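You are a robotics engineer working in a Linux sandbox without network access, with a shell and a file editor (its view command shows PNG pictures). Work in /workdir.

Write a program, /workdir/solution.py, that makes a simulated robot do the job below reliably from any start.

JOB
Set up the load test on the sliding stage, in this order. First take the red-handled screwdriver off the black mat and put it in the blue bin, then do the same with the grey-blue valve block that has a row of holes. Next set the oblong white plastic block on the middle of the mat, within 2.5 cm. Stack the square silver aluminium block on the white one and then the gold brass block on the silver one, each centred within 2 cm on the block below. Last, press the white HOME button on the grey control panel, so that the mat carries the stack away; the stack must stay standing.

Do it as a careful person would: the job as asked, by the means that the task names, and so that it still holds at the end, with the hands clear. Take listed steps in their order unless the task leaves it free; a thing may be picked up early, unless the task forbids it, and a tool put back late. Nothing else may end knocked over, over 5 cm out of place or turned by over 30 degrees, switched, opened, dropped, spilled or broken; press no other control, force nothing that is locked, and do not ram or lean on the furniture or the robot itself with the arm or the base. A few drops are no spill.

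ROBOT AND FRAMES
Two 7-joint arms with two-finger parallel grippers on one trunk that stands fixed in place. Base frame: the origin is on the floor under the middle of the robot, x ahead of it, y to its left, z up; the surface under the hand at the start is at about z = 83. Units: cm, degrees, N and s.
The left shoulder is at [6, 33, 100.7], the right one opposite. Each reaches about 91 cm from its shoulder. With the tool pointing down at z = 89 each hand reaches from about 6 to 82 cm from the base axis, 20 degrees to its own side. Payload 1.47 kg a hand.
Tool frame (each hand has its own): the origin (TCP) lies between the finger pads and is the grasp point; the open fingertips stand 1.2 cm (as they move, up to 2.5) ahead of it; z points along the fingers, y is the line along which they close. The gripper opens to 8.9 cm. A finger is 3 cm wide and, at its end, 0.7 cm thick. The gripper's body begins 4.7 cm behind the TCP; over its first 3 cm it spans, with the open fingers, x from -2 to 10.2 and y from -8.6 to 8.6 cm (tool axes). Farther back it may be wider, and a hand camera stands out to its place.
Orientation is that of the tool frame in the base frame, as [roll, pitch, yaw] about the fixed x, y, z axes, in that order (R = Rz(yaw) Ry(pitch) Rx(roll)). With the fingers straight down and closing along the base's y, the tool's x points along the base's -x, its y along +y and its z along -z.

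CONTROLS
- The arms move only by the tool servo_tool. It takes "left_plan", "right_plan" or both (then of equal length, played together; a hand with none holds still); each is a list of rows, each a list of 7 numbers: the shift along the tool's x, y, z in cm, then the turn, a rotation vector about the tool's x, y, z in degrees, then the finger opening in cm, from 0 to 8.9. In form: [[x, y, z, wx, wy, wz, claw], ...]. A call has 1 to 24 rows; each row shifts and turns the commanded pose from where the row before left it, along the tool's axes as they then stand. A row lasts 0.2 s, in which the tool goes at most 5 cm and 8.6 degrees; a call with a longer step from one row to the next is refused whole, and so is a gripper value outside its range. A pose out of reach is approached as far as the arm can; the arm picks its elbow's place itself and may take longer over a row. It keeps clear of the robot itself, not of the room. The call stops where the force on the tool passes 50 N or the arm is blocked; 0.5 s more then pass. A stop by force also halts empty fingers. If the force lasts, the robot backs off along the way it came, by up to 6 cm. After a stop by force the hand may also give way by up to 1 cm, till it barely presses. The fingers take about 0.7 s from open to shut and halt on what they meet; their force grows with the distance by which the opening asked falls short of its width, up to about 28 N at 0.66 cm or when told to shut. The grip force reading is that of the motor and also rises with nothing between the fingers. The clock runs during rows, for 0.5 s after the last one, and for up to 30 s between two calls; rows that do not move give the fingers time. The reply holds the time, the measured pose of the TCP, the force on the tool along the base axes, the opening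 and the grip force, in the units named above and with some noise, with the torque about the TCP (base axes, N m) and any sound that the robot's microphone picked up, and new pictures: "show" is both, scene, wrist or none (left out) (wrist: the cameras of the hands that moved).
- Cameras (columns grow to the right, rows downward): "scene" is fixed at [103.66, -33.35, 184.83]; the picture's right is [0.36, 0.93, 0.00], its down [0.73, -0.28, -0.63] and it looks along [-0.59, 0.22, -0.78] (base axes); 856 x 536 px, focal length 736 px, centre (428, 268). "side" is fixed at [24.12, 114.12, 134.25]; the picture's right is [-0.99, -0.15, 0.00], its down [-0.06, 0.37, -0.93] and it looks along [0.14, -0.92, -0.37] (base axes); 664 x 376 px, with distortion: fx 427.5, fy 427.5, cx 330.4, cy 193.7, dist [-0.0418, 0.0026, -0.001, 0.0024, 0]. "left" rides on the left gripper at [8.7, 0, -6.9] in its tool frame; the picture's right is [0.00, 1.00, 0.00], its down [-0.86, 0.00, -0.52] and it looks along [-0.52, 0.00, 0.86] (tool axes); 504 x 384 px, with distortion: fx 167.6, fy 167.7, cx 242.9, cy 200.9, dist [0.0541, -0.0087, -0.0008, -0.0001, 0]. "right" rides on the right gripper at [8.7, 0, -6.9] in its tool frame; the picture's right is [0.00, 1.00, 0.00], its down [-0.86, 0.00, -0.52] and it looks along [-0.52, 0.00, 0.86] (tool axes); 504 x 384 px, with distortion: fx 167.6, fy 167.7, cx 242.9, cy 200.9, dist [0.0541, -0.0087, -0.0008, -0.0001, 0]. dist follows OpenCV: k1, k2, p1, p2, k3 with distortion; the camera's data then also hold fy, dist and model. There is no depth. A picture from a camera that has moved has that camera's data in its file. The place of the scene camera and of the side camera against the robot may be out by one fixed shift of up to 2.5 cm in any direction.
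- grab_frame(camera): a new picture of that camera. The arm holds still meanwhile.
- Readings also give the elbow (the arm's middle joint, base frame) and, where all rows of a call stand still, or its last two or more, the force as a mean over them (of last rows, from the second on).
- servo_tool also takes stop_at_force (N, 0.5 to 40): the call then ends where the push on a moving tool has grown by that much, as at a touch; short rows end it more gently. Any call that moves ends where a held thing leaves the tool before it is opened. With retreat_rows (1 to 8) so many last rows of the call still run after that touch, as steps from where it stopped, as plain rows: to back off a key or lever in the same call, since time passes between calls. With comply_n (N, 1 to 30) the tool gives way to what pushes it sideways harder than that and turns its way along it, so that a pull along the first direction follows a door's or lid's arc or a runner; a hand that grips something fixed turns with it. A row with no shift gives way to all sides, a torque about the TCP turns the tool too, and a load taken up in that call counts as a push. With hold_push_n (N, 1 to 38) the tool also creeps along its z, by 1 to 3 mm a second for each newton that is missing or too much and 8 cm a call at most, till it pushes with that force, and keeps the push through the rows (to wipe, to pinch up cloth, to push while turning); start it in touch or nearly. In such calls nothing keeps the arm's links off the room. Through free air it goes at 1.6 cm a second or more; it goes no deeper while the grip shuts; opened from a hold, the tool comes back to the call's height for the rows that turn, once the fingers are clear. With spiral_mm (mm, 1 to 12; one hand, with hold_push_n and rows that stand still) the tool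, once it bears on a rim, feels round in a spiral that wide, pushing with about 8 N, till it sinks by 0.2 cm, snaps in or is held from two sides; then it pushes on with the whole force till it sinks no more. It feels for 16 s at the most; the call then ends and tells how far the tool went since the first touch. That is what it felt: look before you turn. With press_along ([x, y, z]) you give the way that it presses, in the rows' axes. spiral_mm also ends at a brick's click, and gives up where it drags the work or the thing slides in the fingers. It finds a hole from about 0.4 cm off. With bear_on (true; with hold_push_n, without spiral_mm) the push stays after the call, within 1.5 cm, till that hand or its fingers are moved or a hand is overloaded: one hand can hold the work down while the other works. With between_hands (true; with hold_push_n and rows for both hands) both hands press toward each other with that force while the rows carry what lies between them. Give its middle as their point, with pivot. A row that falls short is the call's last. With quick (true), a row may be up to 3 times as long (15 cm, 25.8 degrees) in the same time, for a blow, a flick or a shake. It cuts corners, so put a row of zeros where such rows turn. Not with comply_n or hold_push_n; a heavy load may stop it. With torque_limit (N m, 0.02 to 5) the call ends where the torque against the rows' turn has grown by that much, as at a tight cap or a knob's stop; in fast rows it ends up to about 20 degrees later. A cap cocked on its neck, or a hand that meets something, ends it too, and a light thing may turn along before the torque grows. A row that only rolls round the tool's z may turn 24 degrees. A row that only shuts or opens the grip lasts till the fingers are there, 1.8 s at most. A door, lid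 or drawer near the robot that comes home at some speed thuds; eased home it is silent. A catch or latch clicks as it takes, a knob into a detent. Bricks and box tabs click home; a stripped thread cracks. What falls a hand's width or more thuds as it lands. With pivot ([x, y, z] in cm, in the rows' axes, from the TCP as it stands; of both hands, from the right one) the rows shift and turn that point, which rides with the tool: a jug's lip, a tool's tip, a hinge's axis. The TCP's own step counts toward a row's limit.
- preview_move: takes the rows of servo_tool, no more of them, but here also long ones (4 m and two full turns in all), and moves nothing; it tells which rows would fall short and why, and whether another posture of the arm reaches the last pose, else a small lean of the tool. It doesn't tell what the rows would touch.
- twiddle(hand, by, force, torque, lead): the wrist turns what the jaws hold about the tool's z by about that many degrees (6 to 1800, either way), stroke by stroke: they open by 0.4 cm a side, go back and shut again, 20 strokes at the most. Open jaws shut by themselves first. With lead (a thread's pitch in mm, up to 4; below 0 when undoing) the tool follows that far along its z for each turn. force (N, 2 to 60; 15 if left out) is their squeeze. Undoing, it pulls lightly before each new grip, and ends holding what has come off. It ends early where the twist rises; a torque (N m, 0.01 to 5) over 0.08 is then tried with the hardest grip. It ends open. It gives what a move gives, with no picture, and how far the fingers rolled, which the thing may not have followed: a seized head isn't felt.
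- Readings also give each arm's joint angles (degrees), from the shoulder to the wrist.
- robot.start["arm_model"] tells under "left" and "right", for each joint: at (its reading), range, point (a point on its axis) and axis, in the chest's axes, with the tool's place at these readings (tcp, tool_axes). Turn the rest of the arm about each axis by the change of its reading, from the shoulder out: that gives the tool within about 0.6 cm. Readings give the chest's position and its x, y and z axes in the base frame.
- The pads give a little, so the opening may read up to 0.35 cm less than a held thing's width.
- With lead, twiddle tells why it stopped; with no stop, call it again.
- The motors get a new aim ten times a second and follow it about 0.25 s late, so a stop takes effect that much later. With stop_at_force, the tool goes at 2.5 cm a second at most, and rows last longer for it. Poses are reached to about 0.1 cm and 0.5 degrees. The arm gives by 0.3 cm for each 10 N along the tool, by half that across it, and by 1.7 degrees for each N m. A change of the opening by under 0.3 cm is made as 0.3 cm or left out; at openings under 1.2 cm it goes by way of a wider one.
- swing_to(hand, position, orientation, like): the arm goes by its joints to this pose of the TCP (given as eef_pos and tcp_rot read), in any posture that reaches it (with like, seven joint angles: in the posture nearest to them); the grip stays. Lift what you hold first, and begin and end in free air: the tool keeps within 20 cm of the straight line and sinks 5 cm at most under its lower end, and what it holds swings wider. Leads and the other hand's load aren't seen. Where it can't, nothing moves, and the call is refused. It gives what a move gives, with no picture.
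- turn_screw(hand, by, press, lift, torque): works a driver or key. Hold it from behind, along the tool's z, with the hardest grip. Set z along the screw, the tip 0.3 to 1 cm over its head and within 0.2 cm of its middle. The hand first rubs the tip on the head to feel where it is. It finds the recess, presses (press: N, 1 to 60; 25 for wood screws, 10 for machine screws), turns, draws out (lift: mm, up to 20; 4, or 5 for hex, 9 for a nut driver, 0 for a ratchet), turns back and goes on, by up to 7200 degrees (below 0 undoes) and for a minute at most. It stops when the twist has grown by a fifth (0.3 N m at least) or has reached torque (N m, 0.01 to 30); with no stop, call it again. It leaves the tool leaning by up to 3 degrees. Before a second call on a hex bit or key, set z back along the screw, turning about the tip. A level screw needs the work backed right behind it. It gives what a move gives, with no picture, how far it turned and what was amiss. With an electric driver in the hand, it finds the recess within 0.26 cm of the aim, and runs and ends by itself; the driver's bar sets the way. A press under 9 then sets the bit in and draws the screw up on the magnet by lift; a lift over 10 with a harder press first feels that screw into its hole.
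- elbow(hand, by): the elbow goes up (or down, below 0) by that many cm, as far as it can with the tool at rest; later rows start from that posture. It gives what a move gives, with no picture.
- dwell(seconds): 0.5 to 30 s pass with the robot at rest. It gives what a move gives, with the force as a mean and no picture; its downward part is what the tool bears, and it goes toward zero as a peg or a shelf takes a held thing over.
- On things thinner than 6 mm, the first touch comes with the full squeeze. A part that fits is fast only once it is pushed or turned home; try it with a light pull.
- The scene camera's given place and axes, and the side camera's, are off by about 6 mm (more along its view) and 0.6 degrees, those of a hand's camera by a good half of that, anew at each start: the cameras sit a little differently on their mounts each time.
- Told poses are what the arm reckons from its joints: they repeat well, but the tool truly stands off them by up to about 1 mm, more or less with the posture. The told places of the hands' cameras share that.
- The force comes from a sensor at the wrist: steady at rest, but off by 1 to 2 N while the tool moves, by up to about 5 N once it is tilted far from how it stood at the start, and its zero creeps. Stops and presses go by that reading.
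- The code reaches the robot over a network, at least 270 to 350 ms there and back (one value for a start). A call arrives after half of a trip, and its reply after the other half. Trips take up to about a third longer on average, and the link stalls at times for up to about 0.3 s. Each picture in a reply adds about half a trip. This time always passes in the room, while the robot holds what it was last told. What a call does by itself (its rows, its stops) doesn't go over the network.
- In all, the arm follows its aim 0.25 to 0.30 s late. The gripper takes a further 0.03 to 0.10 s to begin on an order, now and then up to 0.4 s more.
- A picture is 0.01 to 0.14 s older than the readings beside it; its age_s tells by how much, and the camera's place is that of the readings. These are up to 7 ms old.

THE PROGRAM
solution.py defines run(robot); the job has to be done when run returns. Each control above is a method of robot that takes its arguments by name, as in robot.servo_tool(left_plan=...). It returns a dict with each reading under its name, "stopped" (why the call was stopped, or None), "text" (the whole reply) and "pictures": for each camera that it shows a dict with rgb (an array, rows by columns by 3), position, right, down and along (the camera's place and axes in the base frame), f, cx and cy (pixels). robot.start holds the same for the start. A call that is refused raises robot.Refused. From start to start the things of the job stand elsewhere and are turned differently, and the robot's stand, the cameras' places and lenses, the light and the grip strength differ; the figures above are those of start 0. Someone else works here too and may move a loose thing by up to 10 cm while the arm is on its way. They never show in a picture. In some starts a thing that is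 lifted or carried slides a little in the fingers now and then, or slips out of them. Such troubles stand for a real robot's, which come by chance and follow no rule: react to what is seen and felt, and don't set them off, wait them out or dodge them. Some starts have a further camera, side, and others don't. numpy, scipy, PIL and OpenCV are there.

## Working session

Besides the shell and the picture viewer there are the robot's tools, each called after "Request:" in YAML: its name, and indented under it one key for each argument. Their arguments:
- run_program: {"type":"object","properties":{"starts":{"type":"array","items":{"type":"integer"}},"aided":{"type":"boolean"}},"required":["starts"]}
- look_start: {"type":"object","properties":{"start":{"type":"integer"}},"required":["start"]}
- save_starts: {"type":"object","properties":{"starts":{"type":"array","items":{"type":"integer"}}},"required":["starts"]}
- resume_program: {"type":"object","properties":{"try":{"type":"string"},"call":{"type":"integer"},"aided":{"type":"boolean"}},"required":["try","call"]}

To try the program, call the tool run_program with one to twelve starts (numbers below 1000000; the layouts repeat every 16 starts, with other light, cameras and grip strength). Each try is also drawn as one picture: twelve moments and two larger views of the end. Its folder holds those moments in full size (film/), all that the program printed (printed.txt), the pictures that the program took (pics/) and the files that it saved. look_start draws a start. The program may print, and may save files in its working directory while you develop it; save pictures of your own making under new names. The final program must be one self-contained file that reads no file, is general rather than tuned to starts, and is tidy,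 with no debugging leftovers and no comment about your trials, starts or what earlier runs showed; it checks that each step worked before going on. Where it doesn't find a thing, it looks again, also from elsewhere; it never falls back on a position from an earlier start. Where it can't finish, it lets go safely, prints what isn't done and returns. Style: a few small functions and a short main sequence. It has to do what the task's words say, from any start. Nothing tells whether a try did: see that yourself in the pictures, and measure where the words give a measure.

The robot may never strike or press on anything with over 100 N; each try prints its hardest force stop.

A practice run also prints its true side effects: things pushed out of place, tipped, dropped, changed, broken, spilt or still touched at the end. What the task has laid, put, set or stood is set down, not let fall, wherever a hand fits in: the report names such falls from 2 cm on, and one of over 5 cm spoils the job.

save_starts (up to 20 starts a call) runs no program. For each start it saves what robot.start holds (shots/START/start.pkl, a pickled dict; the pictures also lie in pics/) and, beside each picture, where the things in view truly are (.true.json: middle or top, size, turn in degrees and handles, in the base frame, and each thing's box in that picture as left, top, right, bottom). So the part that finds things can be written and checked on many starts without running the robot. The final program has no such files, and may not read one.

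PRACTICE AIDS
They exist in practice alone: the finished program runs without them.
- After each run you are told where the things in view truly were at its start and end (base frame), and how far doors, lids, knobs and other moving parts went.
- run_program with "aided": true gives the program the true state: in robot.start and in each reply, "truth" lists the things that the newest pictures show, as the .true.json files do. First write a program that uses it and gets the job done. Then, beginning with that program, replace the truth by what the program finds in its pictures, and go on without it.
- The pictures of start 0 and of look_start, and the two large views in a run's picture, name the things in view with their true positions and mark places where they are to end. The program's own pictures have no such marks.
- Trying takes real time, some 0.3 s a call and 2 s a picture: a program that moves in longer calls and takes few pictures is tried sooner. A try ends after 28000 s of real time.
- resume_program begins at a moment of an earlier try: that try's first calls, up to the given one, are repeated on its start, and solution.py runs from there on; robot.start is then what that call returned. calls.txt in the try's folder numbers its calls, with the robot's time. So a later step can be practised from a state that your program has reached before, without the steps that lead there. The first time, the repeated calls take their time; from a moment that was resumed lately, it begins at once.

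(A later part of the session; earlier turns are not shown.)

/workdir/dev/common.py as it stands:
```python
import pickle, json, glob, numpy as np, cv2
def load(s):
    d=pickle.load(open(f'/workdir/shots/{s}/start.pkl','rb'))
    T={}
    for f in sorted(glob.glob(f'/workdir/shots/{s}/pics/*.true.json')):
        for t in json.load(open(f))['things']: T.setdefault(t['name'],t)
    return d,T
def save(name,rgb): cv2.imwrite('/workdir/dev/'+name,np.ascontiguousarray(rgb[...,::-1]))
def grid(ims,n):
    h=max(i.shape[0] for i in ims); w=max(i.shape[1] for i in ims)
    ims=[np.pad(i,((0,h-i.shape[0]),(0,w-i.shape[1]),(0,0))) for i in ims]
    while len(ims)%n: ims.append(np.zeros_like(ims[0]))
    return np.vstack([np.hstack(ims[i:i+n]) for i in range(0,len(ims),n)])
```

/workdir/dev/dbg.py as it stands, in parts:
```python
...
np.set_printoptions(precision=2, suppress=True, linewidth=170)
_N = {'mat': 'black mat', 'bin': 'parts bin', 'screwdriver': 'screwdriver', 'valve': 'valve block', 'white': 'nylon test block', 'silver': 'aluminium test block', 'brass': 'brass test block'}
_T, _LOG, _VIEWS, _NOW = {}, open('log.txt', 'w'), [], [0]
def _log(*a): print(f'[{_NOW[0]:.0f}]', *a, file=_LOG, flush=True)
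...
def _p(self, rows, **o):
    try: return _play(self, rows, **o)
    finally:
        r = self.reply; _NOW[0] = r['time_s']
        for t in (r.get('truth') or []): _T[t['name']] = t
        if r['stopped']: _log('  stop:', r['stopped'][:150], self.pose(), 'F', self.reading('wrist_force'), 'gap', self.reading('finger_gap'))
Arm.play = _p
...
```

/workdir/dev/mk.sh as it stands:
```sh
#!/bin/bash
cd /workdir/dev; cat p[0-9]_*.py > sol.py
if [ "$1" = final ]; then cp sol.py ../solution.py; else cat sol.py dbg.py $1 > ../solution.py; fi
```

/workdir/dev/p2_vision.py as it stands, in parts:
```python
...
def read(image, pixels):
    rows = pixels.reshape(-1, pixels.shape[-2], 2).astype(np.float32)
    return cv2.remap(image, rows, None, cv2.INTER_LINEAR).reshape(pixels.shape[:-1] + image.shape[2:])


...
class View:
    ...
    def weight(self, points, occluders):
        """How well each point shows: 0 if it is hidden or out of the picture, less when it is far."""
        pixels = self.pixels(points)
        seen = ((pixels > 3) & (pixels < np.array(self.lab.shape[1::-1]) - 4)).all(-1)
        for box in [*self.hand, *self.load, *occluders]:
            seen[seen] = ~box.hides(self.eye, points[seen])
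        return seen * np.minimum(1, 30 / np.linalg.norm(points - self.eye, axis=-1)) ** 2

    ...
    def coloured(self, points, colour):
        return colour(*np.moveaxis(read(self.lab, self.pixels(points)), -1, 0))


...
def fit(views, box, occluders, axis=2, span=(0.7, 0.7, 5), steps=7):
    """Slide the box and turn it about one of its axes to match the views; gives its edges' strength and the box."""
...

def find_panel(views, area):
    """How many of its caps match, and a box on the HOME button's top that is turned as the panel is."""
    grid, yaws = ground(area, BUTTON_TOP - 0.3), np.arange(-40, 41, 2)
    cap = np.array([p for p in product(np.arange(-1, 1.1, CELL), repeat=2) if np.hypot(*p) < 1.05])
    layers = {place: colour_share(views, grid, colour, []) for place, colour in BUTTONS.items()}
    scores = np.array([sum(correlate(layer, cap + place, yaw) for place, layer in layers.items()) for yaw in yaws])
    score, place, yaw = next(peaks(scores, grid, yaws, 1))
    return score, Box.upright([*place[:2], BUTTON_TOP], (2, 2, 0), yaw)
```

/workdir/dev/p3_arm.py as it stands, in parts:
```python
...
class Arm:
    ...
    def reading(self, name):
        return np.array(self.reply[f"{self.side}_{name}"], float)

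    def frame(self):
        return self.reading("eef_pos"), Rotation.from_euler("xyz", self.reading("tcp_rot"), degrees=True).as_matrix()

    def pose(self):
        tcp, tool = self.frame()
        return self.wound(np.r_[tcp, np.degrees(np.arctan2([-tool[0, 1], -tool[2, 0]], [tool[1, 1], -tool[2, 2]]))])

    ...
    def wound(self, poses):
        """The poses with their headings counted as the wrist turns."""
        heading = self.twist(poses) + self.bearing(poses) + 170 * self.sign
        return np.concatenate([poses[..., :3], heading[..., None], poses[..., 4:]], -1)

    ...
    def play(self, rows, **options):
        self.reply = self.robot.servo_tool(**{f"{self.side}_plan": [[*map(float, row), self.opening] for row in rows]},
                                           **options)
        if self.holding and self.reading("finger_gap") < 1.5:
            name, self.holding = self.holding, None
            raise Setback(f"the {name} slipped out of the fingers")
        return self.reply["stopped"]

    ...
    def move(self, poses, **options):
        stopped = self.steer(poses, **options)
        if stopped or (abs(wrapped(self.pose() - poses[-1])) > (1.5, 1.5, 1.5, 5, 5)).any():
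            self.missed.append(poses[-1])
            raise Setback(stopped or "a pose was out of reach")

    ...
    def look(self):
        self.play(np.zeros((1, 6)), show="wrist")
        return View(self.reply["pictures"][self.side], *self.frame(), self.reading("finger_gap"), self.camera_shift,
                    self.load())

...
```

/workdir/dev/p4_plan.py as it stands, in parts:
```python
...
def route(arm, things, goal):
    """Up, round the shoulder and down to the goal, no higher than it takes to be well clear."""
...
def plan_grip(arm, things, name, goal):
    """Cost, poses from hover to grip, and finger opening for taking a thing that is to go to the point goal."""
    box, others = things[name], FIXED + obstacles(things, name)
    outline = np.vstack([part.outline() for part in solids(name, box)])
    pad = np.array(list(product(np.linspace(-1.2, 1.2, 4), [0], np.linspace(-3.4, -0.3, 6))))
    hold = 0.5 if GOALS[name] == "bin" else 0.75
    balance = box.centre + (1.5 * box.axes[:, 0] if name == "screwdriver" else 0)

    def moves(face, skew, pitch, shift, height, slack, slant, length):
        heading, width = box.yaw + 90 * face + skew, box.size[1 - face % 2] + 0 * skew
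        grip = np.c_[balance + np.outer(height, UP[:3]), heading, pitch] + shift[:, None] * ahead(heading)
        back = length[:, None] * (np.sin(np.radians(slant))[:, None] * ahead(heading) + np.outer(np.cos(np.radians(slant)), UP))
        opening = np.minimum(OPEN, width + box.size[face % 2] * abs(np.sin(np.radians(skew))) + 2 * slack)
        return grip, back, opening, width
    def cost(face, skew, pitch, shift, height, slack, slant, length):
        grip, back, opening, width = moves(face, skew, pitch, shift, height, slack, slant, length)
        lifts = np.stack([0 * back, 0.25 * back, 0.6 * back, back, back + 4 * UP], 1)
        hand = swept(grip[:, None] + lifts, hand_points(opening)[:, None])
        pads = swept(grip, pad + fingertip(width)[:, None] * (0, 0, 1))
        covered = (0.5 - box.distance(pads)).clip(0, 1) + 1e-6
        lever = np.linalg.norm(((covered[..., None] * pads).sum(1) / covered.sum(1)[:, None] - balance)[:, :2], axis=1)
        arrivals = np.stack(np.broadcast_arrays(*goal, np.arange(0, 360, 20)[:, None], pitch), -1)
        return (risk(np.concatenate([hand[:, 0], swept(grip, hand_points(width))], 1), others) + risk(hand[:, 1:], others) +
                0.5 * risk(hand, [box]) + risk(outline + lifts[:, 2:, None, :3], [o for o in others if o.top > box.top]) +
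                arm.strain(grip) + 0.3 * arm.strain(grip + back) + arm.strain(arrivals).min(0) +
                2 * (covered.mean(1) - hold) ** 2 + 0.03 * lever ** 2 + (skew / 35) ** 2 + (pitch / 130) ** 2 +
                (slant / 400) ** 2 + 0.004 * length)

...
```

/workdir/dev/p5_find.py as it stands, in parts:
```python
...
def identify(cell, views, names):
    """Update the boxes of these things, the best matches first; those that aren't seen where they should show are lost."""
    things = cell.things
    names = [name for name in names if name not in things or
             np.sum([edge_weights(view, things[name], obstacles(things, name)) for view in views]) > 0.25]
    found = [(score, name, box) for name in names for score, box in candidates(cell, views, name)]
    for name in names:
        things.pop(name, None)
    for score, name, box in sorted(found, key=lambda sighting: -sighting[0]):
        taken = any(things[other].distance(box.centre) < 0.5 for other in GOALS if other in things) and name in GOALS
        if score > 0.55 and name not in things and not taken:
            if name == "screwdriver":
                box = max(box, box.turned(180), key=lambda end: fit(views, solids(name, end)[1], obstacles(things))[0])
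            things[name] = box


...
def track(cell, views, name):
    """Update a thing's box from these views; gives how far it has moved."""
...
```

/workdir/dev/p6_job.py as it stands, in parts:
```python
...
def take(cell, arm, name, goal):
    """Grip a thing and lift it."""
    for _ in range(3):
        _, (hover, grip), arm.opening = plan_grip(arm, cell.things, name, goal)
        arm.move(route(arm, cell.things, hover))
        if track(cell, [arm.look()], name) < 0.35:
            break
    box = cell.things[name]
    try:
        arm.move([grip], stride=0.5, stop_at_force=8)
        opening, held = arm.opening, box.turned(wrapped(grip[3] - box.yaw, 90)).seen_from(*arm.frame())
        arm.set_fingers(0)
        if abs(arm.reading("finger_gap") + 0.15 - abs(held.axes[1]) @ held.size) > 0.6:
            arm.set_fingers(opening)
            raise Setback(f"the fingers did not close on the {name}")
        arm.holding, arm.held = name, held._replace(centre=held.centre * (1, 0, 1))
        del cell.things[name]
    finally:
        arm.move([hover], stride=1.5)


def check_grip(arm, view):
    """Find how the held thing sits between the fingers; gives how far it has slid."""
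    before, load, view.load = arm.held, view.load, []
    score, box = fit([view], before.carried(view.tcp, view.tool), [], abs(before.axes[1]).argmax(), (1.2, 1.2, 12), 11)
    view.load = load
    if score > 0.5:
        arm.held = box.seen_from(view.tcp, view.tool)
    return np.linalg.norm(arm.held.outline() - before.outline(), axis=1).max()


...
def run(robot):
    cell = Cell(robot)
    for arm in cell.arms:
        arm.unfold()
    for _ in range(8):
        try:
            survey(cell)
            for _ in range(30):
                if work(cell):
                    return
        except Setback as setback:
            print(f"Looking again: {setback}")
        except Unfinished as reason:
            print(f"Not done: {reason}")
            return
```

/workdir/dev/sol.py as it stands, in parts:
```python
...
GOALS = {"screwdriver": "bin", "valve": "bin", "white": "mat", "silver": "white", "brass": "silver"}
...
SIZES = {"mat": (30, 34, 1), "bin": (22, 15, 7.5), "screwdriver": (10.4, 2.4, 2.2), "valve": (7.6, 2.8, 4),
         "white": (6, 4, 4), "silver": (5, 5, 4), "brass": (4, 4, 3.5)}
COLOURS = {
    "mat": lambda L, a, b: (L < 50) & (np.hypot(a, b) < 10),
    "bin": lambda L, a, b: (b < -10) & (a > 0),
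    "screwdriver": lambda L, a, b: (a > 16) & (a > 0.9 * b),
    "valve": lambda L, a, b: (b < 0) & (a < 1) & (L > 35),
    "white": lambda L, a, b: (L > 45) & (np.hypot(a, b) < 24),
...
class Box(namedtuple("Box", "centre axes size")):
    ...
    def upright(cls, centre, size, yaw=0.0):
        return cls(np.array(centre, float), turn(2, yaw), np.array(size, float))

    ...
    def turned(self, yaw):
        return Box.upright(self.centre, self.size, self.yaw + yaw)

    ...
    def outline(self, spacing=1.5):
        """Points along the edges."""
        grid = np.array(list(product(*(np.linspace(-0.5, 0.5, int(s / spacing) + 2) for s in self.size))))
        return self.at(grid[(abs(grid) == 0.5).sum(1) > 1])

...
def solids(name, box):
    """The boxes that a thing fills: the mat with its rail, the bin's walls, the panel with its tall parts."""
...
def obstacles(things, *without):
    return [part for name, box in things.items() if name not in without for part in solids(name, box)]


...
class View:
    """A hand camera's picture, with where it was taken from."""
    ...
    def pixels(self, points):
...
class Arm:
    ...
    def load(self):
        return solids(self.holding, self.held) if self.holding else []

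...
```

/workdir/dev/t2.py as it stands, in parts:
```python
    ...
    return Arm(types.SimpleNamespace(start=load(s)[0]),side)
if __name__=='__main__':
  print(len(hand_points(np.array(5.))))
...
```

```bash
cd /workdir/runs/006_start1; ls; grep -v '  view' log.txt | cut -c1-200
```

```text
calls.txt
film
film.png
log.txt
pics
printed.txt
solution.py
views.pkl
[14] camera_shift [ 0.27  0.31 -0.23] (0s)
[35] camera_shift [ 0.42  0.15 -0.71] (0s)
[35] find_panel 4.2 [ 32.   -36.75  90.4 ] 0 (1s)
[35]   see mat n=8 1.16 [0.3  0.08 0.  ] -0 | 0.83 [ 0.26 -2.55  0.  ] -1
[35]   see bin n=8 1.48 [ 0.03 -0.41  0.05] 0
[58]   see mat n=10 1.07 [0.24 0.01 0.  ] -1 | 0.73 [ 0.22 -2.58  0.  ] -1
[58]   see bin n=10 1.36 [0.01 0.22 0.05] 1
[58]   see screwdriver n=10 0.83 [-0.53  0.    0.  ] 1 | 0.46 [-0.6   2.83  0.  ] 0
[58]   see valve n=10 1.20 [ 0.07 -0.13  0.  ] -1 | 0.17 [-3.12  2.34  0.  ] 89
[58]   see white n=10 1.08 [-0.11 -0.19  0.  ] 0 | 0.66 [11.09 11.55  8.5 ] -80
[58]   see silver n=10 1.04 [-0.09 -0.1   0.  ] 1 | 0.63 [20.08  3.79  0.  ] -9
[58]   see brass n=10 0.91 [-0.13 -0.25  0.05] 2 | 0.52 [ 42.13 -45.1    0.05] 4
[58] survey  (40s)
[90]   see screwdriver n=1 1.02 [-0.1   0.28  0.  ] 1 | 0.78 [-0.14  3.05  0.  ] 1
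[90] plan_grip left screwdriver 0.28 [ 0.   -1.18  2.53] [-85.85   9.26] back [-0.31  4.2   4.36] open 5.7 (1s)
[90] plan_grip left screwdriver 0.28 [ 0.   -1.18  2.41] [-85.56   5.8 ] back [-0.35  4.51  3.94] open 5.8 (1s)
[96]   see screwdriver n=1 0.79 [-0.15  1.65  0.  ] -1 | 0.54 [-0.04  4.44  0.  ] -3
[96] plan_grip left screwdriver 0.28 [-0.02 -1.37  2.38] [93.15 -4.85] back [-0.2   3.64  4.95] open 6.0 (1s)
[105]   see screwdriver n=1 0.98 [ 0.05 -0.29  0.  ] -1 | 0.66 [ 0.04 -2.94  0.  ] 0
[105] plan_grip left screwdriver 0.31 [-0.03 -1.32  2.53] [-87.06  10.1 ] back [-0.22  4.31  4.24] open 5.4 (1s)
[115]   see screwdriver n=1 0.80 [-0.15  1.56  0.  ] -0 | 0.68 [-0.23 -0.98  0.  ] -1
[122] take screwdriver gap 2.32 F 27.6 (3s)
[126]   see bin n=1 1.29 [-0.25  0.09  0.05] 0 | 1.03 [2.57 0.89 0.05] -0
[126] plan_set_down screwdriver 0.57 rest [ 38.18  51.21  87.95 168.87   9.9 ] low [ 0.26 -0.05  2.12  0.    6.37] (3s)
[134] check_grip 2.62 held [2.36 0.01 3.93] err [-0.13 -0.01 -2.18] 3 (0s)
[134]   see bin n=1 1.56 [0.17 0.1  0.05] 0 | 0.99 [6.38 1.8  0.05] 0
[134] plan_set_down screwdriver 0.24 rest [ 40.27  50.55  88.59 168.9    7.04] low [ -1.44   0.28   3.73   0.   -15.68] (3s)
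[142] check_grip 1.29 held [1.13 0.01 4.16] err [-0.81  0.17 -0.41] 3 (0s)
[142]   see bin n=1 1.66 [0.2  0.07 0.05] 1 | 0.98 [2.77 0.81 0.05] 0
[142] plan_set_down screwdriver 0.32 rest [ 41.5   50.76  88.88 170.63   8.4 ] low [ 0.58 -0.1   2.47  0.   14.63] (3s)
[149] check_grip 0.26 held [1.03 0.01 4.33] err [-1.77  0.2  -2.51] 3 (0s)
[149]   see bin n=1 1.00 [-0.06  0.    0.05] 1 | 0.88 [6.9  1.93 0.05] -0
[159]   stop: stopped in row 20 (left hand): the force on the tool changed by as much as was asked; the commanded pose now lies on the row's line, as far along as t [ 41.5   50.7   87.27 170.64   8.5 
[173] camera_shift [-0.01 -0.01  0.02] (0s)
[196]   see mat n=8 1.21 [0.35 0.18 0.  ] -0 | 0.91 [ 0.36 -2.89  0.  ] 0
[196]   see bin n=8 1.42 [-0.02 -0.47  0.05] -1
[214]   see mat n=10 1.08 [0.35 0.11 0.  ] -0 | 0.81 [0.28 2.88 0.  ] -0
[214]   see bin n=10 1.47 [-0.17  0.09  0.05] -0 | 0.71 [2.67 0.86 0.05] 0
[214]   see valve n=10 1.19 [ 0.16 -0.09  0.  ] 1 | 0.11 [ 2.57 -2.43  0.  ] 89
[214]   see white n=10 1.16 [-0.07 -0.22  0.  ] 0 | 0.11 [0.82 4.69 0.  ] 90
[214]   see silver n=10 1.13 [-0.13 -0.17  0.  ] 1 | 0.49 [-5.77 11.67  0.  ] -1
[214]   see brass n=10 0.90 [-0.1  -0.28  0.05] 1 | 0.30 [-5.01 10.45  0.05] 35
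[214] survey  (15s)
[224]   see bin n=1 1.81 [-0.2   0.16  0.05] -0 | 1.02 [2.5  0.88 0.05] -1
[224] plan_set_down screwdriver 0.57 rest [ 40.63  52.77  89.44 222.54   7.66] low [ 0.72  0.66  2.55  0.   16.07] (3s)
[233] check_grip 0.99 held [1.58 0.02 4.68] err [-0.99 -1.12 -3.09] 2 (0s)
[233]   see bin n=1 1.09 [0.38 0.3  0.05] -1 | 0.86 [6.2  1.95 0.05] 0
[233] plan_set_down screwdriver 0.48 rest [ 34.17  51.59  90.14 347.13  11.83] low [-0.07  0.01  1.27  0.    0.59] (3s)
[242] check_grip 1.59 held [0.89 0.02 6.07] err [ 1.85 -0.35 -3.38] 1 (0s)
[242]   see bin n=1 1.34 [-0.27  0.02  0.05] -0 | 1.09 [-2.86 -0.71  0.05] -0
[242] plan_set_down screwdriver 0.54 rest [ 32.94  51.36  91.59 346.25  12.32] low [ 0.23 -0.06  1.51  0.   -3.19] (3s)
[249] check_grip 0.28 held [0.95 0.02 5.91] err [ 1.62 -0.26 -3.06] 1 (0s)
[249]   see bin n=1 1.34 [-0.35 -0.02  0.05] -0 | 0.99 [-3.   -0.74  0.05] -0
[266]   see screwdriver n=1 1.13 [-0.75  0.37 -0.1 ] -0 | 0.54 [ 3.04 -1.21 -0.1 ] -7
[272]   see valve n=1 1.47 [-0.01  0.25  0.  ] 1 | 0.31 [ 2.63 -1.78  0.  ] 89
[272] plan_grip left valve 0.04 [ 0.   -0.17  2.66] [-88.36  -2.46] back [-0.01  0.27  6.21] open 5.8 (1s)
[272] plan_grip left valve 0.04 [ 0.   -0.05  2.65] [90.75  0.84] back [ 0.   -0.08  6.  ] open 5.9 (1s)
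[280]   see valve n=1 1.23 [ 0.05 -0.16  0.  ] -0 | 0.82 [0.01 2.69 0.  ] 1
[280] plan_grip left valve 0.04 [-0.    0.    2.64] [90.22 -0.59] back [-0.    0.82  6.28] open 5.8 (1s)
[284]   see valve n=1 1.29 [ 0.03 -0.15  0.  ] -0 | 0.78 [0.02 2.37 0.  ] 0
[291] take valve gap 2.81 F 27.9 (2s)
[297]   see bin n=1 1.70 [ 0.06 -0.08  0.05] 0 | 0.96 [2.94 0.78 0.05] 0
[297] plan_set_down valve 0.22 rest [ 41.7   52.67  88.35 327.37  -0.5 ] low [ 0.03 -0.02  1.4   0.    3.06] (3s)
[310] check_grip 1.58 held [-0.19 -0.    4.08] err [ 0.11 -0.07 -0.55] 0 (0s)
[310]   see bin n=1 1.62 [-0.13  0.09  0.05] 0 | 1.38 [-4.81 -1.28  0.05] 1
[310] plan_set_down valve 0.07 rest [ 41.24  52.46  89.44 335.    -0.69] low [ 0.21 -0.1   1.38  0.   -2.66] (3s)
[317] check_grip 0.10 held [-0.26 -0.    4.15] err [ 0.17 -0.04 -0.55] 0 (0s)
[317]   see bin n=1 1.61 [-0.13  0.13  0.05] 0 | 1.23 [-4.8  -1.22  0.05] 0
[325]   stop: stopped in row 10 (left hand): the force on the tool changed by as much as was asked; the commanded pose now lies on the row's line, as far along as t [ 41.28  52.5   89.05 335.1   -0.5 
[332]   see valve n=1 1.17 [-0.21  0.15 -0.1 ] -0 | 0.23 [-1.33  3.34 -0.1 ] -90
[338]   see white n=1 1.35 [-0.03  0.24  0.  ] 0 | 0.31 [ 12.62 -13.44   0.  ] 13
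[338] plan_grip left white 0.07 [ 0.   -0.    1.84] [169.91  -5.18] back [-1.3   0.23  5.99] open 6.7 (2s)
[338] plan_grip left white 0.07 [ 0.04 -0.01  1.84] [170.3   -4.94] back [-2.24  0.38  5.6 ] open 6.8 (2s)
[347]   see white n=1 1.25 [0.15 0.06 0.  ] 0 | 0.06 [1.48 2.73 0.  ] -82
[354] take white gap 3.99 F 27.7 (2s)
[358]   see mat n=1 1.05 [0.12 0.38 0.  ] 1 | 0.54 [-3.74  0.39  0.  ] -0
[358] plan_set_down white 0.69 rest [69.62 26.72 95.3  90.45 -4.8 ] low [0.  0.  1.2 0.  0. ] (0s)
[363]   stop: stopped in row 13 (left hand): the held thing left the tool; the commanded pose is now the measured one [69.65 26.69 99.5  90.32 -4.7 ] F [ 0.1 -0.8 -0.8] gap 1.71
[374] camera_shift [0.   0.02 0.01] (0s)
[389] camera_shift [-0.01  0.    0.  ] (0s)
[409] camera_shift [-0.02 -0.02  0.02] (0s)
[409]   see mat n=8 1.19 [0.29 0.13 0.  ] -0 | 0.82 [ 0.27 -2.59  0.  ] -1
[409]   see bin n=8 1.39 [-0.01 -0.43  0.05] -0
[428]   see mat n=10 1.12 [0.25 0.1  0.  ] -1 | 0.75 [ 0.22 -2.65  0.  ] -1
[428]   see bin n=10 1.50 [-0.05  0.25  0.05] 1
[428]   see screwdriver n=10 0.98 [-0.13  1.03 -0.1 ] 0 | 0.50 [ 1.44 -1.91 -0.1 ] -1
[428]   see valve n=10 1.29 [-0.09  0.17 -0.1 ] 0 | 0.02 [-1.08  3.39 -0.1 ] -90
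[428]   see silver n=10 1.17 [-0.08 -0.1   0.  ] 0 | 0.36 [-5.75  6.04  0.  ] -1
[428]   see brass n=10 0.91 [-0.13 -0.17  0.05] 2 | 0.22 [-1.99 -3.5   0.05] 10
[428]   see white n=10 1.37 [ 0.22 -0.02  0.  ] -0 | 0.69 [-40.31 -22.75  -8.5 ] -88
[428] survey  (23s)
[448]   see silver n=1 0.94 [0.05 0.28 0.  ] -0 | 0.38 [-5.79 11.08  0.  ] -2
[448] plan_grip left silver 0.08 [0.1 0.  1.7] [ 0.66 -6.85] back [-2.31 -0.03  5.77] open 7.8 (2s)
[448] plan_grip left silver 0.08 [0.14 0.   1.72] [ 0.68 -5.97] back [0.52 0.01 5.98] open 7.6 (2s)
[461]   see silver n=1 1.25 [-0.2  -0.05  0.  ] 0 | 0.62 [-7.51  5.83  0.  ] -1
[461] plan_grip left silver 0.09 [0.09 0.   1.7 ] [181.59  -4.65] back [-1.34 -0.04  7.1 ] open 8.0 (1s)
[471]   see silver n=1 1.12 [0.14 0.12 0.  ] 0 | 0.38 [-4.81 -0.04  0.  ] 0
[471] plan_grip left silver 0.08 [0.07 0.   1.73] [ 1.98 -7.71] back [1.   0.03 6.73] open 7.8 (2s)
[481]   see silver n=1 1.17 [-0.18 -0.06  0.  ] 0 | 0.61 [-7.17  5.78  0.  ] -1
[489] take silver gap 5.02 F 27.7 (5s)
[492]   stop: stopped in row 10 (left hand): the held thing left the tool; the commanded pose is now the measured one [43.75  7.54 98.17 63.58 -6.7 ] F [-0.1 -0.9 -1.2] gap 1.1
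[503] camera_shift [ 0.02  0.   -0.02] (0s)
[525] camera_shift [ 0.    0.   -0.02] (0s)
[525]   see mat n=8 1.24 [0.28 0.06 0.  ] -0 | 0.83 [ 0.29 -2.99  0.  ] -0
[525]   see bin n=8 1.41 [ 0.01 -0.44  0.05] -0
[548]   see mat n=10 1.18 [0.26 0.16 0.  ] -1 | 0.58 [-5.62  0.16  0.  ] -1
[548]   see bin n=10 1.46 [-0.1  -0.04  0.05] 1 | 0.46 [ 4.08 -2.32  0.05] -90
[548]   see screwdriver n=10 0.97 [-0.18  1.11 -0.1 ] 0 | 0.14 [ 1.   -1.99 -0.1 ] -34
[548]   see valve n=10 1.28 [ 0.01  0.19 -0.1 ] 0 | 0.29 [-2.31  1.27 -0.1 ] 1
[548]   see white n=10 1.24 [0.23 0.02 0.  ] 0 | 0.29 [11.44 13.95  0.  ] -73
[548]   see brass n=10 0.93 [-0.08 -0.26  0.05] 1 | 0.26 [  4.   -12.62   0.05] -8
[548]   see silver n=10 1.11 [-0.04 -0.18  0.  ] -0 | 0.64 [29.11 20.74  8.5 ] 37
[548] survey  (20s)
[564]   see silver n=1 0.97 [-0.06 -0.17  0.  ] 1 | 0.17 [ 12.3  -13.35   0.  ] 44
[564] plan_grip left silver 0.08 [0.15 0.18 1.73] [49.29 -6.43] back [0.29 0.33 5.98] open 7.9 (2s)
[564] plan_grip left silver 0.08 [-0.2   0.16  1.72] [140.92  -5.33] back [-1.66  1.35  5.85] open 8.1 (2s)
[574]   see silver n=1 1.21 [0.1  0.01 0.  ] -1 | 0.45 [-12.44  11.44   0.  ] 42
[581]   stop: stopped in row 5 (left hand): the held thing left the tool; the commanded pose is now the measured one [ 38.62   7.24  92.56 140.77  -5.2 ] F [-0.2 -1.3 -0.8] gap 0.0
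[592] camera_shift [ 0.   -0.03  0.01] (0s)
[615] camera_shift [0.02 0.   0.01] (0s)
[615]   see mat n=8 1.18 [0.3  0.09 0.  ] -0 | 0.84 [ 0.26 -2.55  0.  ] -1
[615]   see bin n=8 1.44 [ 0.06 -0.48  0.05] -0
[638]   see mat n=10 1.18 [0.2  0.17 0.  ] -0 | 0.85 [ 0.2  -2.59  0.  ] -0
[638]   see bin n=10 1.31 [-0.27  0.02  0.05] 1 | 0.54 [ 0.88 -2.75  0.05] 1
[638]   see screwdriver n=10 1.00 [-0.07  1.11 -0.1 ] 1 | 0.15 [ 4.93 -1.74 -0.1 ] -27
[638]   see valve n=10 1.29 [-0.03  0.2  -0.1 ] 0 | 0.05 [-1.14  3.47 -0.1 ] -89
[638]   see white n=10 1.32 [0.24 0.01 0.  ] 0 | 0.16 [ 9.72 11.51  0.  ] -86
[638]   see brass n=10 0.92 [-0.07 -0.26  0.05] 1 | 0.27 [  3.86 -12.81   0.05] -5
[638]   see silver n=10 1.07 [-0.11 -0.19  0.  ] -0 | 0.78 [30.15 20.42  8.5 ] 37
[638] survey  (20s)
[655]   see silver n=1 0.98 [-0.1  -0.16  0.  ] 1 | 0.29 [-12.09   5.94   0.  ] 39
[655] plan_grip left silver 0.08 [-0.07 -0.09  1.76] [51.69 -6.4 ] back [-0.56 -0.7   7.73] open 8.1 (2s)
[655] plan_grip left silver 0.08 [-0.09 -0.12  1.71] [232.13  -6.52] back [-1.88 -2.42  5.82] open 8.0 (2s)
[668]   see silver n=1 1.16 [0.03 0.2  0.  ] -0 | 0.41 [-12.35   4.92   0.  ] 39
[668] plan_grip left silver 0.08 [-0.02 -0.02  1.69] [230.46  -6.27] back [-0.53 -0.64  6.24] open 7.9 (2s)
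[672]   see silver n=1 1.14 [0.04 0.2  0.  ] -0 | 0.61 [-12.13   4.83   0.  ] 39
[680]   stop: stopped in row 5 (left hand): the held thing left the tool; the commanded pose is now the measured one [ 39.16   5.79  92.92 230.69  -6.4 ] F [-0.4 -1.5 -0.9] gap 1.86
[691] camera_shift [0.01 0.03 0.  ] (0s)
[709] camera_shift [0.01 0.   0.  ] (0s)
[729] camera_shift [-0.02  0.   -0.01] (0s)
[729]   see mat n=8 1.23 [0.33 0.07 0.  ] -0 | 0.86 [ 0.28 -2.64  0.  ] -1
[729]   see bin n=8 1.42 [ 0.08 -0.45  0.05] -0
[752]   see mat n=10 1.17 [0.28 0.19 0.  ] -0 | 0.83 [ 0.24 -2.56  0.  ] -1
[752]   see bin n=10 1.30 [-0.24  0.13  0.05] 1 | 0.46 [-2.32 -4.13  0.05] -90
[752]   see screwdriver n=10 0.97 [-0.06  1.11 -0.1 ] 0 | 0.29 [ 3.48 -0.43 -0.1 ] 25
[752]   see valve n=10 1.28 [-0.05  0.18 -0.1 ] -0 | 0.35 [-2.35  1.21 -0.1 ] 1
[752]   see white n=10 1.25 [ 0.24 -0.    0.  ] 1 | 0.46 [11.85 11.96  0.  ] -60
[752]   see brass n=10 0.92 [-0.08 -0.27  0.05] 1 | 0.21 [  9.74 -12.37   0.05] -6
[752]   see silver n=10 1.09 [-0.1  -0.14  0.  ] -0 | 0.65 [-15.64 -25.89   0.  ] 40
[752] survey  (20s)
[768]   see silver n=1 1.02 [-0.1  -0.14  0.  ] 1 | 0.20 [-3.35  0.8   0.  ] 40
[768] plan_grip left silver 0.09 [0.01 0.01 1.71] [49.92 -5.59] back [-0.09 -0.1   6.88] open 7.5 (2s)
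[768] plan_grip left silver 0.08 [0.01 0.01 1.72] [51.68 -5.54] back [-0.91 -1.15  7.18] open 8.0 (2s)
[775]   see silver n=1 1.38 [-0.09 -0.12  0.  ] 1 | 0.25 [-11.29  11.2    0.  ] 40
[783] take silver gap 5.02 F 28.0 (2s)
[789]   see white n=1 1.59 [0.19 0.13 0.  ] 1 | 0.59 [ 1.02 14.36  0.  ] -86
[789] plan_set_down silver 0.73 rest [ 69.33  26.43  99.18 179.69  -5.5 ] low [0.   0.   1.21 0.   0.  ] (0s)
[792] check_grip 1.60 held [-0.46  0.    3.04] err [-0.07  0.01 -0.25] -0 (0s)
[792]   see white n=1 1.19 [0.17 0.16 0.  ] -1 | 0.13 [4.44 0.06 0.  ] -86
[792] plan_set_down silver 0.86 rest [ 69.67  26.46 100.55 179.72  -1.19] low [0.   0.   1.21 0.   0.  ] (0s)
[795] check_grip 0.15 held [-0.52  0.01  3.16] err [-0.15 -0.01 -0.38] -0 (0s)
[795]   see white n=1 1.44 [0.22 0.19 0.  ] 0 | 0.08 [ 1.78 -2.81  0.  ] 6
[801]   stop: stopped in row 9 (left hand): the force on the tool changed by as much as was asked; the commanded pose now lies on the row's line, as far along as th [ 69.73  26.43 100.35 179.8   -1.1 
[808]   see silver n=1 1.72 [0.15 0.13 0.  ] -0 | 0.42 [-5.74  8.57  0.  ] 2
[812]   see brass n=1 0.83 [ 0.18 -0.02  0.05] 1 | 0.34 [-2.35  4.75  0.05] 37
[812] plan_grip left brass 0.20 [0.11 0.16 1.86] [55.39 -9.88] back [0.  0.  7.3] open 6.3 (2s)
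[812] plan_grip left brass 0.18 [ 0.37 -0.25  1.92] [145.95  13.02] back [-0.08  0.05  6.  ] open 7.0 (2s)
[819]   see brass n=1 1.18 [ 0.16 -0.01  0.05] 0 | 0.28 [-0.87  3.8   0.05] 39
[826] take brass gap 3.99 F 27.6 (2s)
[828]   stop: stopped in row 6 (left hand): the held thing left the tool; the commanded pose is now the measured one [ 47.52  16.66 100.65 149.71   3.1 ] F [ 0.2 -1.  -1.5] gap 0.0
[828] end 216.355388744
```

View /workdir/runs/006_start1/film.png

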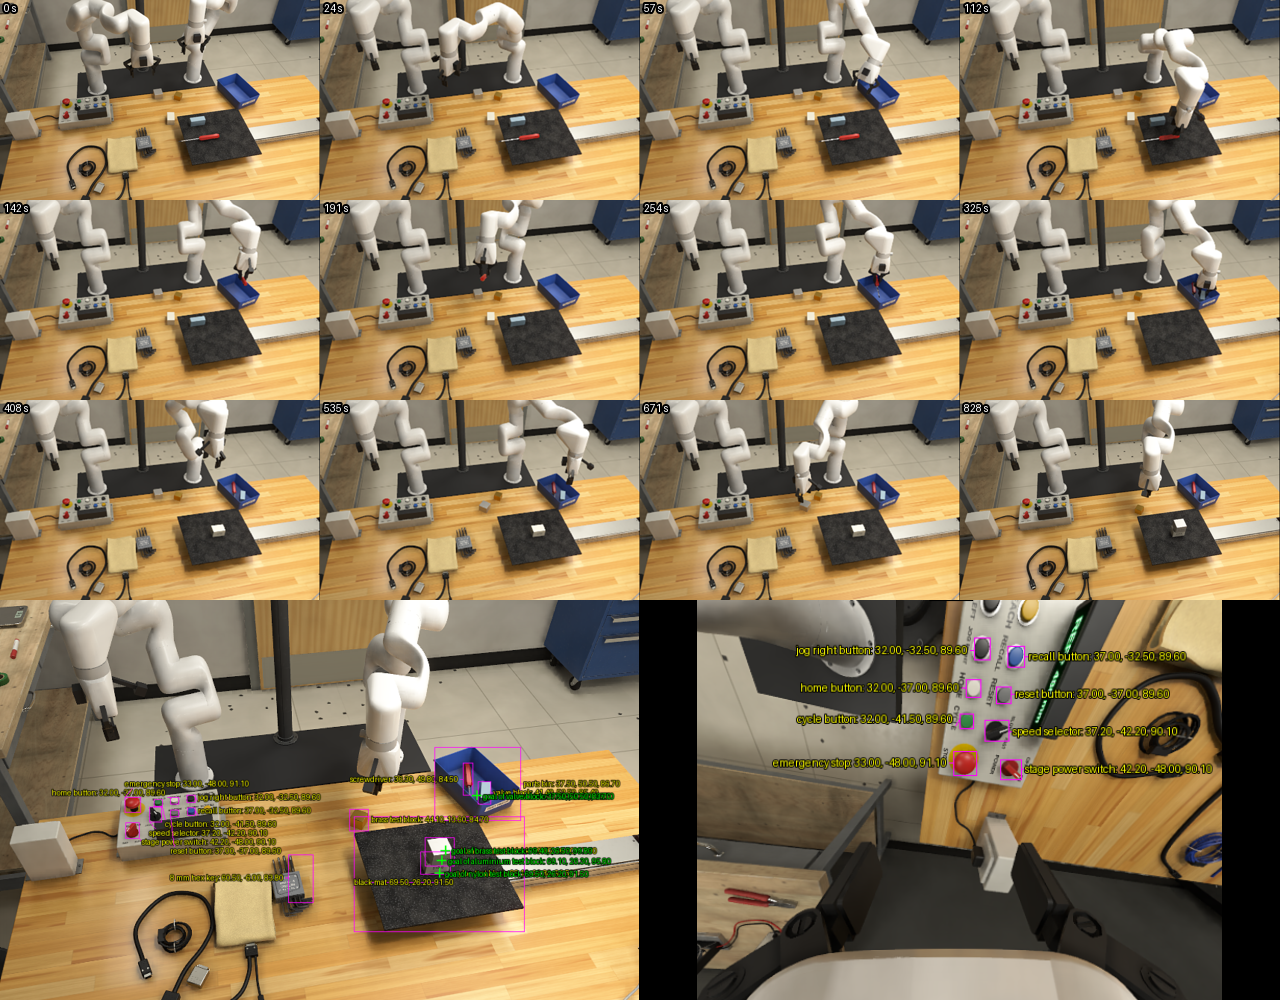

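```bash
cd /workdir/dev; cat > vw.py <<'E'
import pickle,sys
from common import *
from sol import *
np.set_printoptions(precision=2,suppress=True,linewidth=170)
NAMES={'mat':'black mat','bin':'parts bin','screwdriver':'screwdriver','valve':'valve block','white':'nylon test block','silver':'aluminium test block','brass':'brass test block'}
def tbox(n,T):
    t=T[NAMES[n]]
    if n=='mat': return Box.upright(np.array(t['top'])-[0,0,.5],SIZES[n],0)
    b=Box.upright(t['centre'],SIZES[n],t['yaw']+(90 if n=='bin' else 0))
    if n=='screwdriver': b=b._replace(centre=b.centre-4.8*b.axes[:,0])
    return b
def raws(run): return pickle.load(open(glob.glob(f'/workdir/runs/{run}*/views.pkl')[0],'rb'))
def mkview(r,load=True): return View(r['pic'],r['tcp'],r['tool'],r['gap'],r['shift'],[Box(*b) for b in r['load']] if load else [])
def draw(v,boxes,k=2,crop=None):
    im=cv2.resize((255*(v.picture['rgb']/255.)**0.8).astype(np.uint8),None,fx=k,fy=k,interpolation=cv2.INTER_CUBIC)
    for b,c in boxes:
        for p in v.pixels(b.outline(0.4)): cv2.circle(im,tuple(int(x) for x in (p+0.5)*k),1,c,-1)
    return im
if __name__=='__main__':
    R=raws(sys.argv[1]); ims=[]
    for i in map(int,sys.argv[2:]):
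        r=R[i]; v=mkview(r)
        im=draw(v,[(tbox(n,r['truth']),(0,255,0)) for n in NAMES if NAMES[n] in r['truth'] and n!='mat' and not r['load']]+[(b,(255,0,255)) for b in v.load],k=1.25)
        cv2.putText(im,str(i),(5,20),0,.7,(255,255,0),2); ims.append(im)
    save('z.png',grid(ims,3))
E
python - <<'E'
from vw import *
R=raws('006')
for i,r in enumerate(R):
    if r['load']:
        s=tuple(r['load'][0][2]); n=[k for k in SIZES if SIZES[k]==s][0]
        b=tbox(n,r['truth']); print(i,r['t'],n,(b.centre-r['tcp'])@r['tool'],'believed',r['load'][0][0],r['gap'],r['truth'][NAMES[n]].keys() if i==14 else '')
E
python vw.py 006 11 13 14 15 38 39; grep -n -B1 -A3 "stopped" ../runs/006_start1/calls.txt | head -20; head -c 1500 ../runs/006_start1/calls.txt
```

```text
14 126.4 screwdriver [ 2.12 -0.06  3.51] believed [3.6 0.  1.9] 2.32 dict_keys(['name', 'centre', 'size', 'yaw', 'tilt', 'foot_top_z'])
15 134.5 screwdriver [ 1.87 -0.03  1.81] believed [3.6 0.  1.9] 2.32 
16 141.5 screwdriver [2.01 0.02 3.88] believed [2.36 0.01 3.93] 2.32 
17 148.7 screwdriver [ 1.69 -0.06  1.32] believed [1.13 0.01 4.16] 2.32 
21 179.1 screwdriver [ 2.16 -0.06  3.19] believed [1.03 0.01 4.33] 2.28 
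22 183.2 screwdriver [ 2.11 -0.07  3.21] believed [1.03 0.01 4.33] 2.28 
23 186.7 screwdriver [ 2.08 -0.02  3.2 ] believed [1.03 0.01 4.33] 2.28 
24 192.3 screwdriver [ 1.82 -0.01  4.87] believed [1.03 0.01 4.33] 2.28 
25 196.4 screwdriver [ 2.12 -0.05  3.24] believed [1.03 0.01 4.33] 2.28 
26 207.6 screwdriver [ 1.99 -0.11  2.27] believed [1.03 0.01 4.33] 2.24 
27 214.1 screwdriver [ 1.9  -0.13  1.8 ] believed [1.03 0.01 4.33] 2.24 
28 224.1 screwdriver [ 2.15 -0.13  3.14] believed [1.03 0.01 4.33] 2.24 
29 232.7 screwdriver [ 1.67 -0.12  1.26] believed [1.03 0.01 4.33] 2.24 
30 242.4 screwdriver [ 2.01 -0.03  2.37] believed [1.58 0.02 4.68] 2.2 
31 248.9 screwdriver [ 2.08 -0.11  2.62] believed [0.89 0.02 6.07] 2.2 
36 297.1 valve [-0.09  0.01  2.63] believed [-0.02 -0.    2.53] 2.81 
37 310.5 valve [-0.08 -0.01  3.53] believed [-0.02 -0.    2.53] 2.81 
38 316.9 valve [-0.05 -0.04  3.6 ] believed [-0.19 -0.    4.08] 2.81 
42 358.5 white [-0.3  -0.02  2.23] believed [-0.02  0.    1.81] 3.99 
100 788.9 silver [-0.36  0.    1.7 ] believed [-0.21 -0.    1.67] 5.02 
101 792.2 silver [-0.37  0.01  2.8 ] believed [-0.21 -0.    1.67] 5.02 
102 795.2 silver [-0.36 -0.    2.78] believed [-0.46  0.    3.04] 5.02 
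1 1.8 s swing_to
2 4.1 s swing_to
3 6.2 s servo_tool
4 7.2 s servo_tool
5 10.3 s servo_tool
6 11.4 s servo_tool
7 13.2 s servo_tool
8 14.3 s servo_tool
9 16.3 s servo_tool
10 17.3 s servo_tool
11 20.3 s servo_tool
12 21.4 s servo_tool
13 23.8 s servo_tool
14 24.9 s servo_tool
15 29.5 s servo_tool
16 30.6 s servo_tool
17 33.6 s servo_tool
18 34.6 s servo_tool
19 50.4 s servo_tool
20 51.4 s servo_tool
21 52.5 s servo_tool
22 56.8 s servo_tool
23 57.8 s servo_tool
24 89.0 s servo_tool
25 90.0 s servo_tool
26 95.0 s servo_tool
27 96.0 s servo_tool
28 102.9 s servo_tool
29 104.3 s servo_tool
30 105.4 s servo_tool
31 112.3 s servo_tool
32 113.8 s servo_tool
33 114.8 s servo_tool
34 118.4 s servo_tool
35 120.3 s servo_tool
36 122.2 s servo_tool
37 125.3 s servo_tool
38 126.4 s servo_tool
39 133.4 s servo_tool
40 134.5 s servo_tool
41 140.4 s servo_tool
42 141.5 s servo_tool
43 147.6 s servo_tool
44 148.7 s servo_tool
45 153.8 s servo_tool
46 158.7 s servo_tool
47 161.6 s servo_tool
48 164.7 s servo_tool
49 165.7 s servo_tool
50 168.9 s servo_tool
51 170.0 s servo_tool
52 171.8 s servo_tool
53 172.9 s servo_tool
54 178.0 s servo_tool
55 179.1 s servo_tool
56 182.1 s servo_tool
57 183.2 s servo_tool
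58 185.6 s servo_tool
59 186.7 s servo_tool
60 191.3 s servo_tool
61 192.3 s servo_tool
62 195.3 s servo_tool
63 196.4 s servo_tool
64 206.6 s servo_tool
65 207.6 s servo_tool
66 213.0 s servo_tool
67 214.1 s servo_tool
68 223.0 s servo_tool
69 224.1 s servo_tool
70 231.6 s servo_tool
71 2
```

View /workdir/dev/z.png

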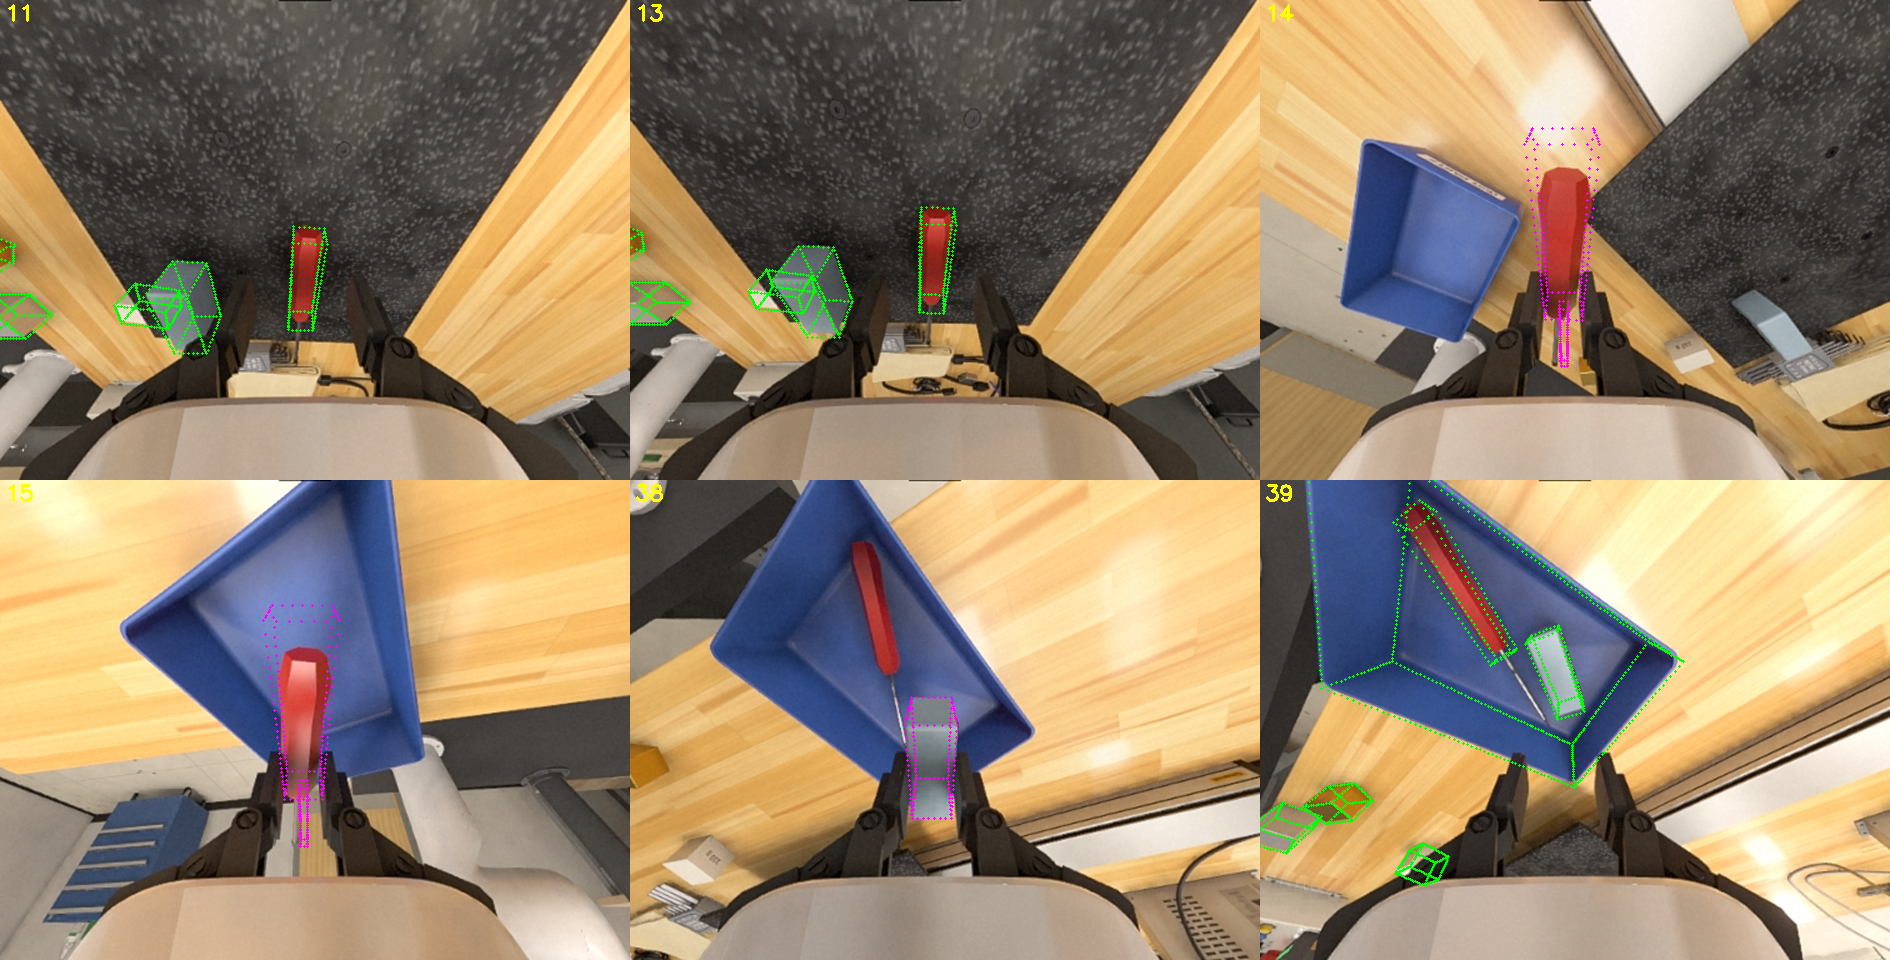

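```bash
cd /workdir/dev; python - <<'E'
def sub(f,a,b):
    p=open(f).read(); assert a in p,(f,a); open(f,'w').write(p.replace(a,b))
sub('p4_plan.py','hold = 0.5 if GOALS[name] == "bin" else 0.75','hold = 0.8 if GOALS[name] == "bin" else 1.1')
sub('p4_plan.py','(slant / 400) ** 2 + 0.004 * length)','(slant / 400) ** 2 + 0.004 * length + abs(arm.wound(grip)[:, 3] - arm.pose()[3]) / 4000)')
sub('p3_arm.py','''        if self.holding and self.reading("finger_gap") < 1.5:''','''        if self.holding and (self.reading("finger_gap") < 1.5 or "left the tool" in (self.reply["stopped"] or "")):''')
sub('p5_find.py','''            if name == "screwdriver":
                box = max(box, box.turned(180), key=lambda end: fit(views, solids(name, end)[1], obstacles(things))[0])
            things[name] = box
''','''            things[name] = align_handle(views, box, obstacles(things)) if name == "screwdriver" else box
''')
sub('p2_vision.py','''def find_panel(''','''def align_handle(views, box, occluders):
    """The screwdriver's box, slid to the middle of the red handle and turned toward the shaft."""
    line = box.centre + np.outer(np.arange(-9, 9, 0.1), box.axes[:, 0])
    red = sum(view.weight(line, occluders) * (view.coloured(line, COLOURS["screwdriver"]) - 0.5) for view in views)
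    match = np.convolve(red, np.ones(int(box.size[0] / 0.1)), "same")
    box = box._replace(centre=line[match >= match.max() - 2 * abs(red).max()].mean(0))
    return max(box, box.turned(180), key=lambda end: fit(views, solids("screwdriver", end)[1], occluders)[0])


def find_panel(''')
sub('p6_job.py','''        arm.move(route(arm, cell.things, hover))
        if track(cell, [arm.look()], name) < 0.35:
            break
    box = cell.things[name]
''','''        arm.move(route(arm, cell.things, hover))
        before = cell.things[name]
        if track(cell, [arm.look()], name) < 0.8:
            break
    box = cell.things[name]
    grip[:3] += box.centre - before.centre
''')
sub('p6_job.py','''    if score > 0.5:''','''    if score > 0.5 and arm.holding != "screwdriver":''')
sub('dbg.py','''        if r['stopped']:''','''        if self.holding and _N[self.holding] in _T and r.get('truth'):
            t = _T[_N[self.holding]]; tcp, tool = self.frame(); _log('    held', len(rows), (t['centre'] - tcp) @ tool, 'tilt', t.get('tilt'), 'z', tcp[2], any(x['name'] == t['name'] for x in r['truth']))
        if r['stopped']:''')
sub('dbg.py',"r['stopped'][:150]","r['stopped'][15:75]")
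sub('p6_job.py','for _ in range(8):','for _ in range(3):')
E
./mk.sh; python - <<'E'
from vw import *
R=raws('006')
for i in (10,11,12,13,33,39):
    v=mkview(R[i]); t=tbox('screwdriver',R[i]['truth'])
    print(i,[ ((align_handle([v],t._replace(centre=t.centre+d*t.axes[:,0]),[]).centre-t.centre)@t.axes)[0].round(2) for d in (-1.5,0,1.5)])
E
```

```text
10 [np.float64(-0.15), np.float64(-0.15), np.float64(-0.15)]
11 [np.float64(-0.2), np.float64(-0.2), np.float64(-0.2)]
12 [np.float64(-0.25), np.float64(-0.25), np.float64(-0.25)]
13 [np.float64(-0.15), np.float64(-0.15), np.float64(-0.15)]
33 [np.float64(-1.55), np.float64(-0.05), np.float64(1.45)]
39 [np.float64(-0.55), np.float64(-0.55), np.float64(-0.55)]
```

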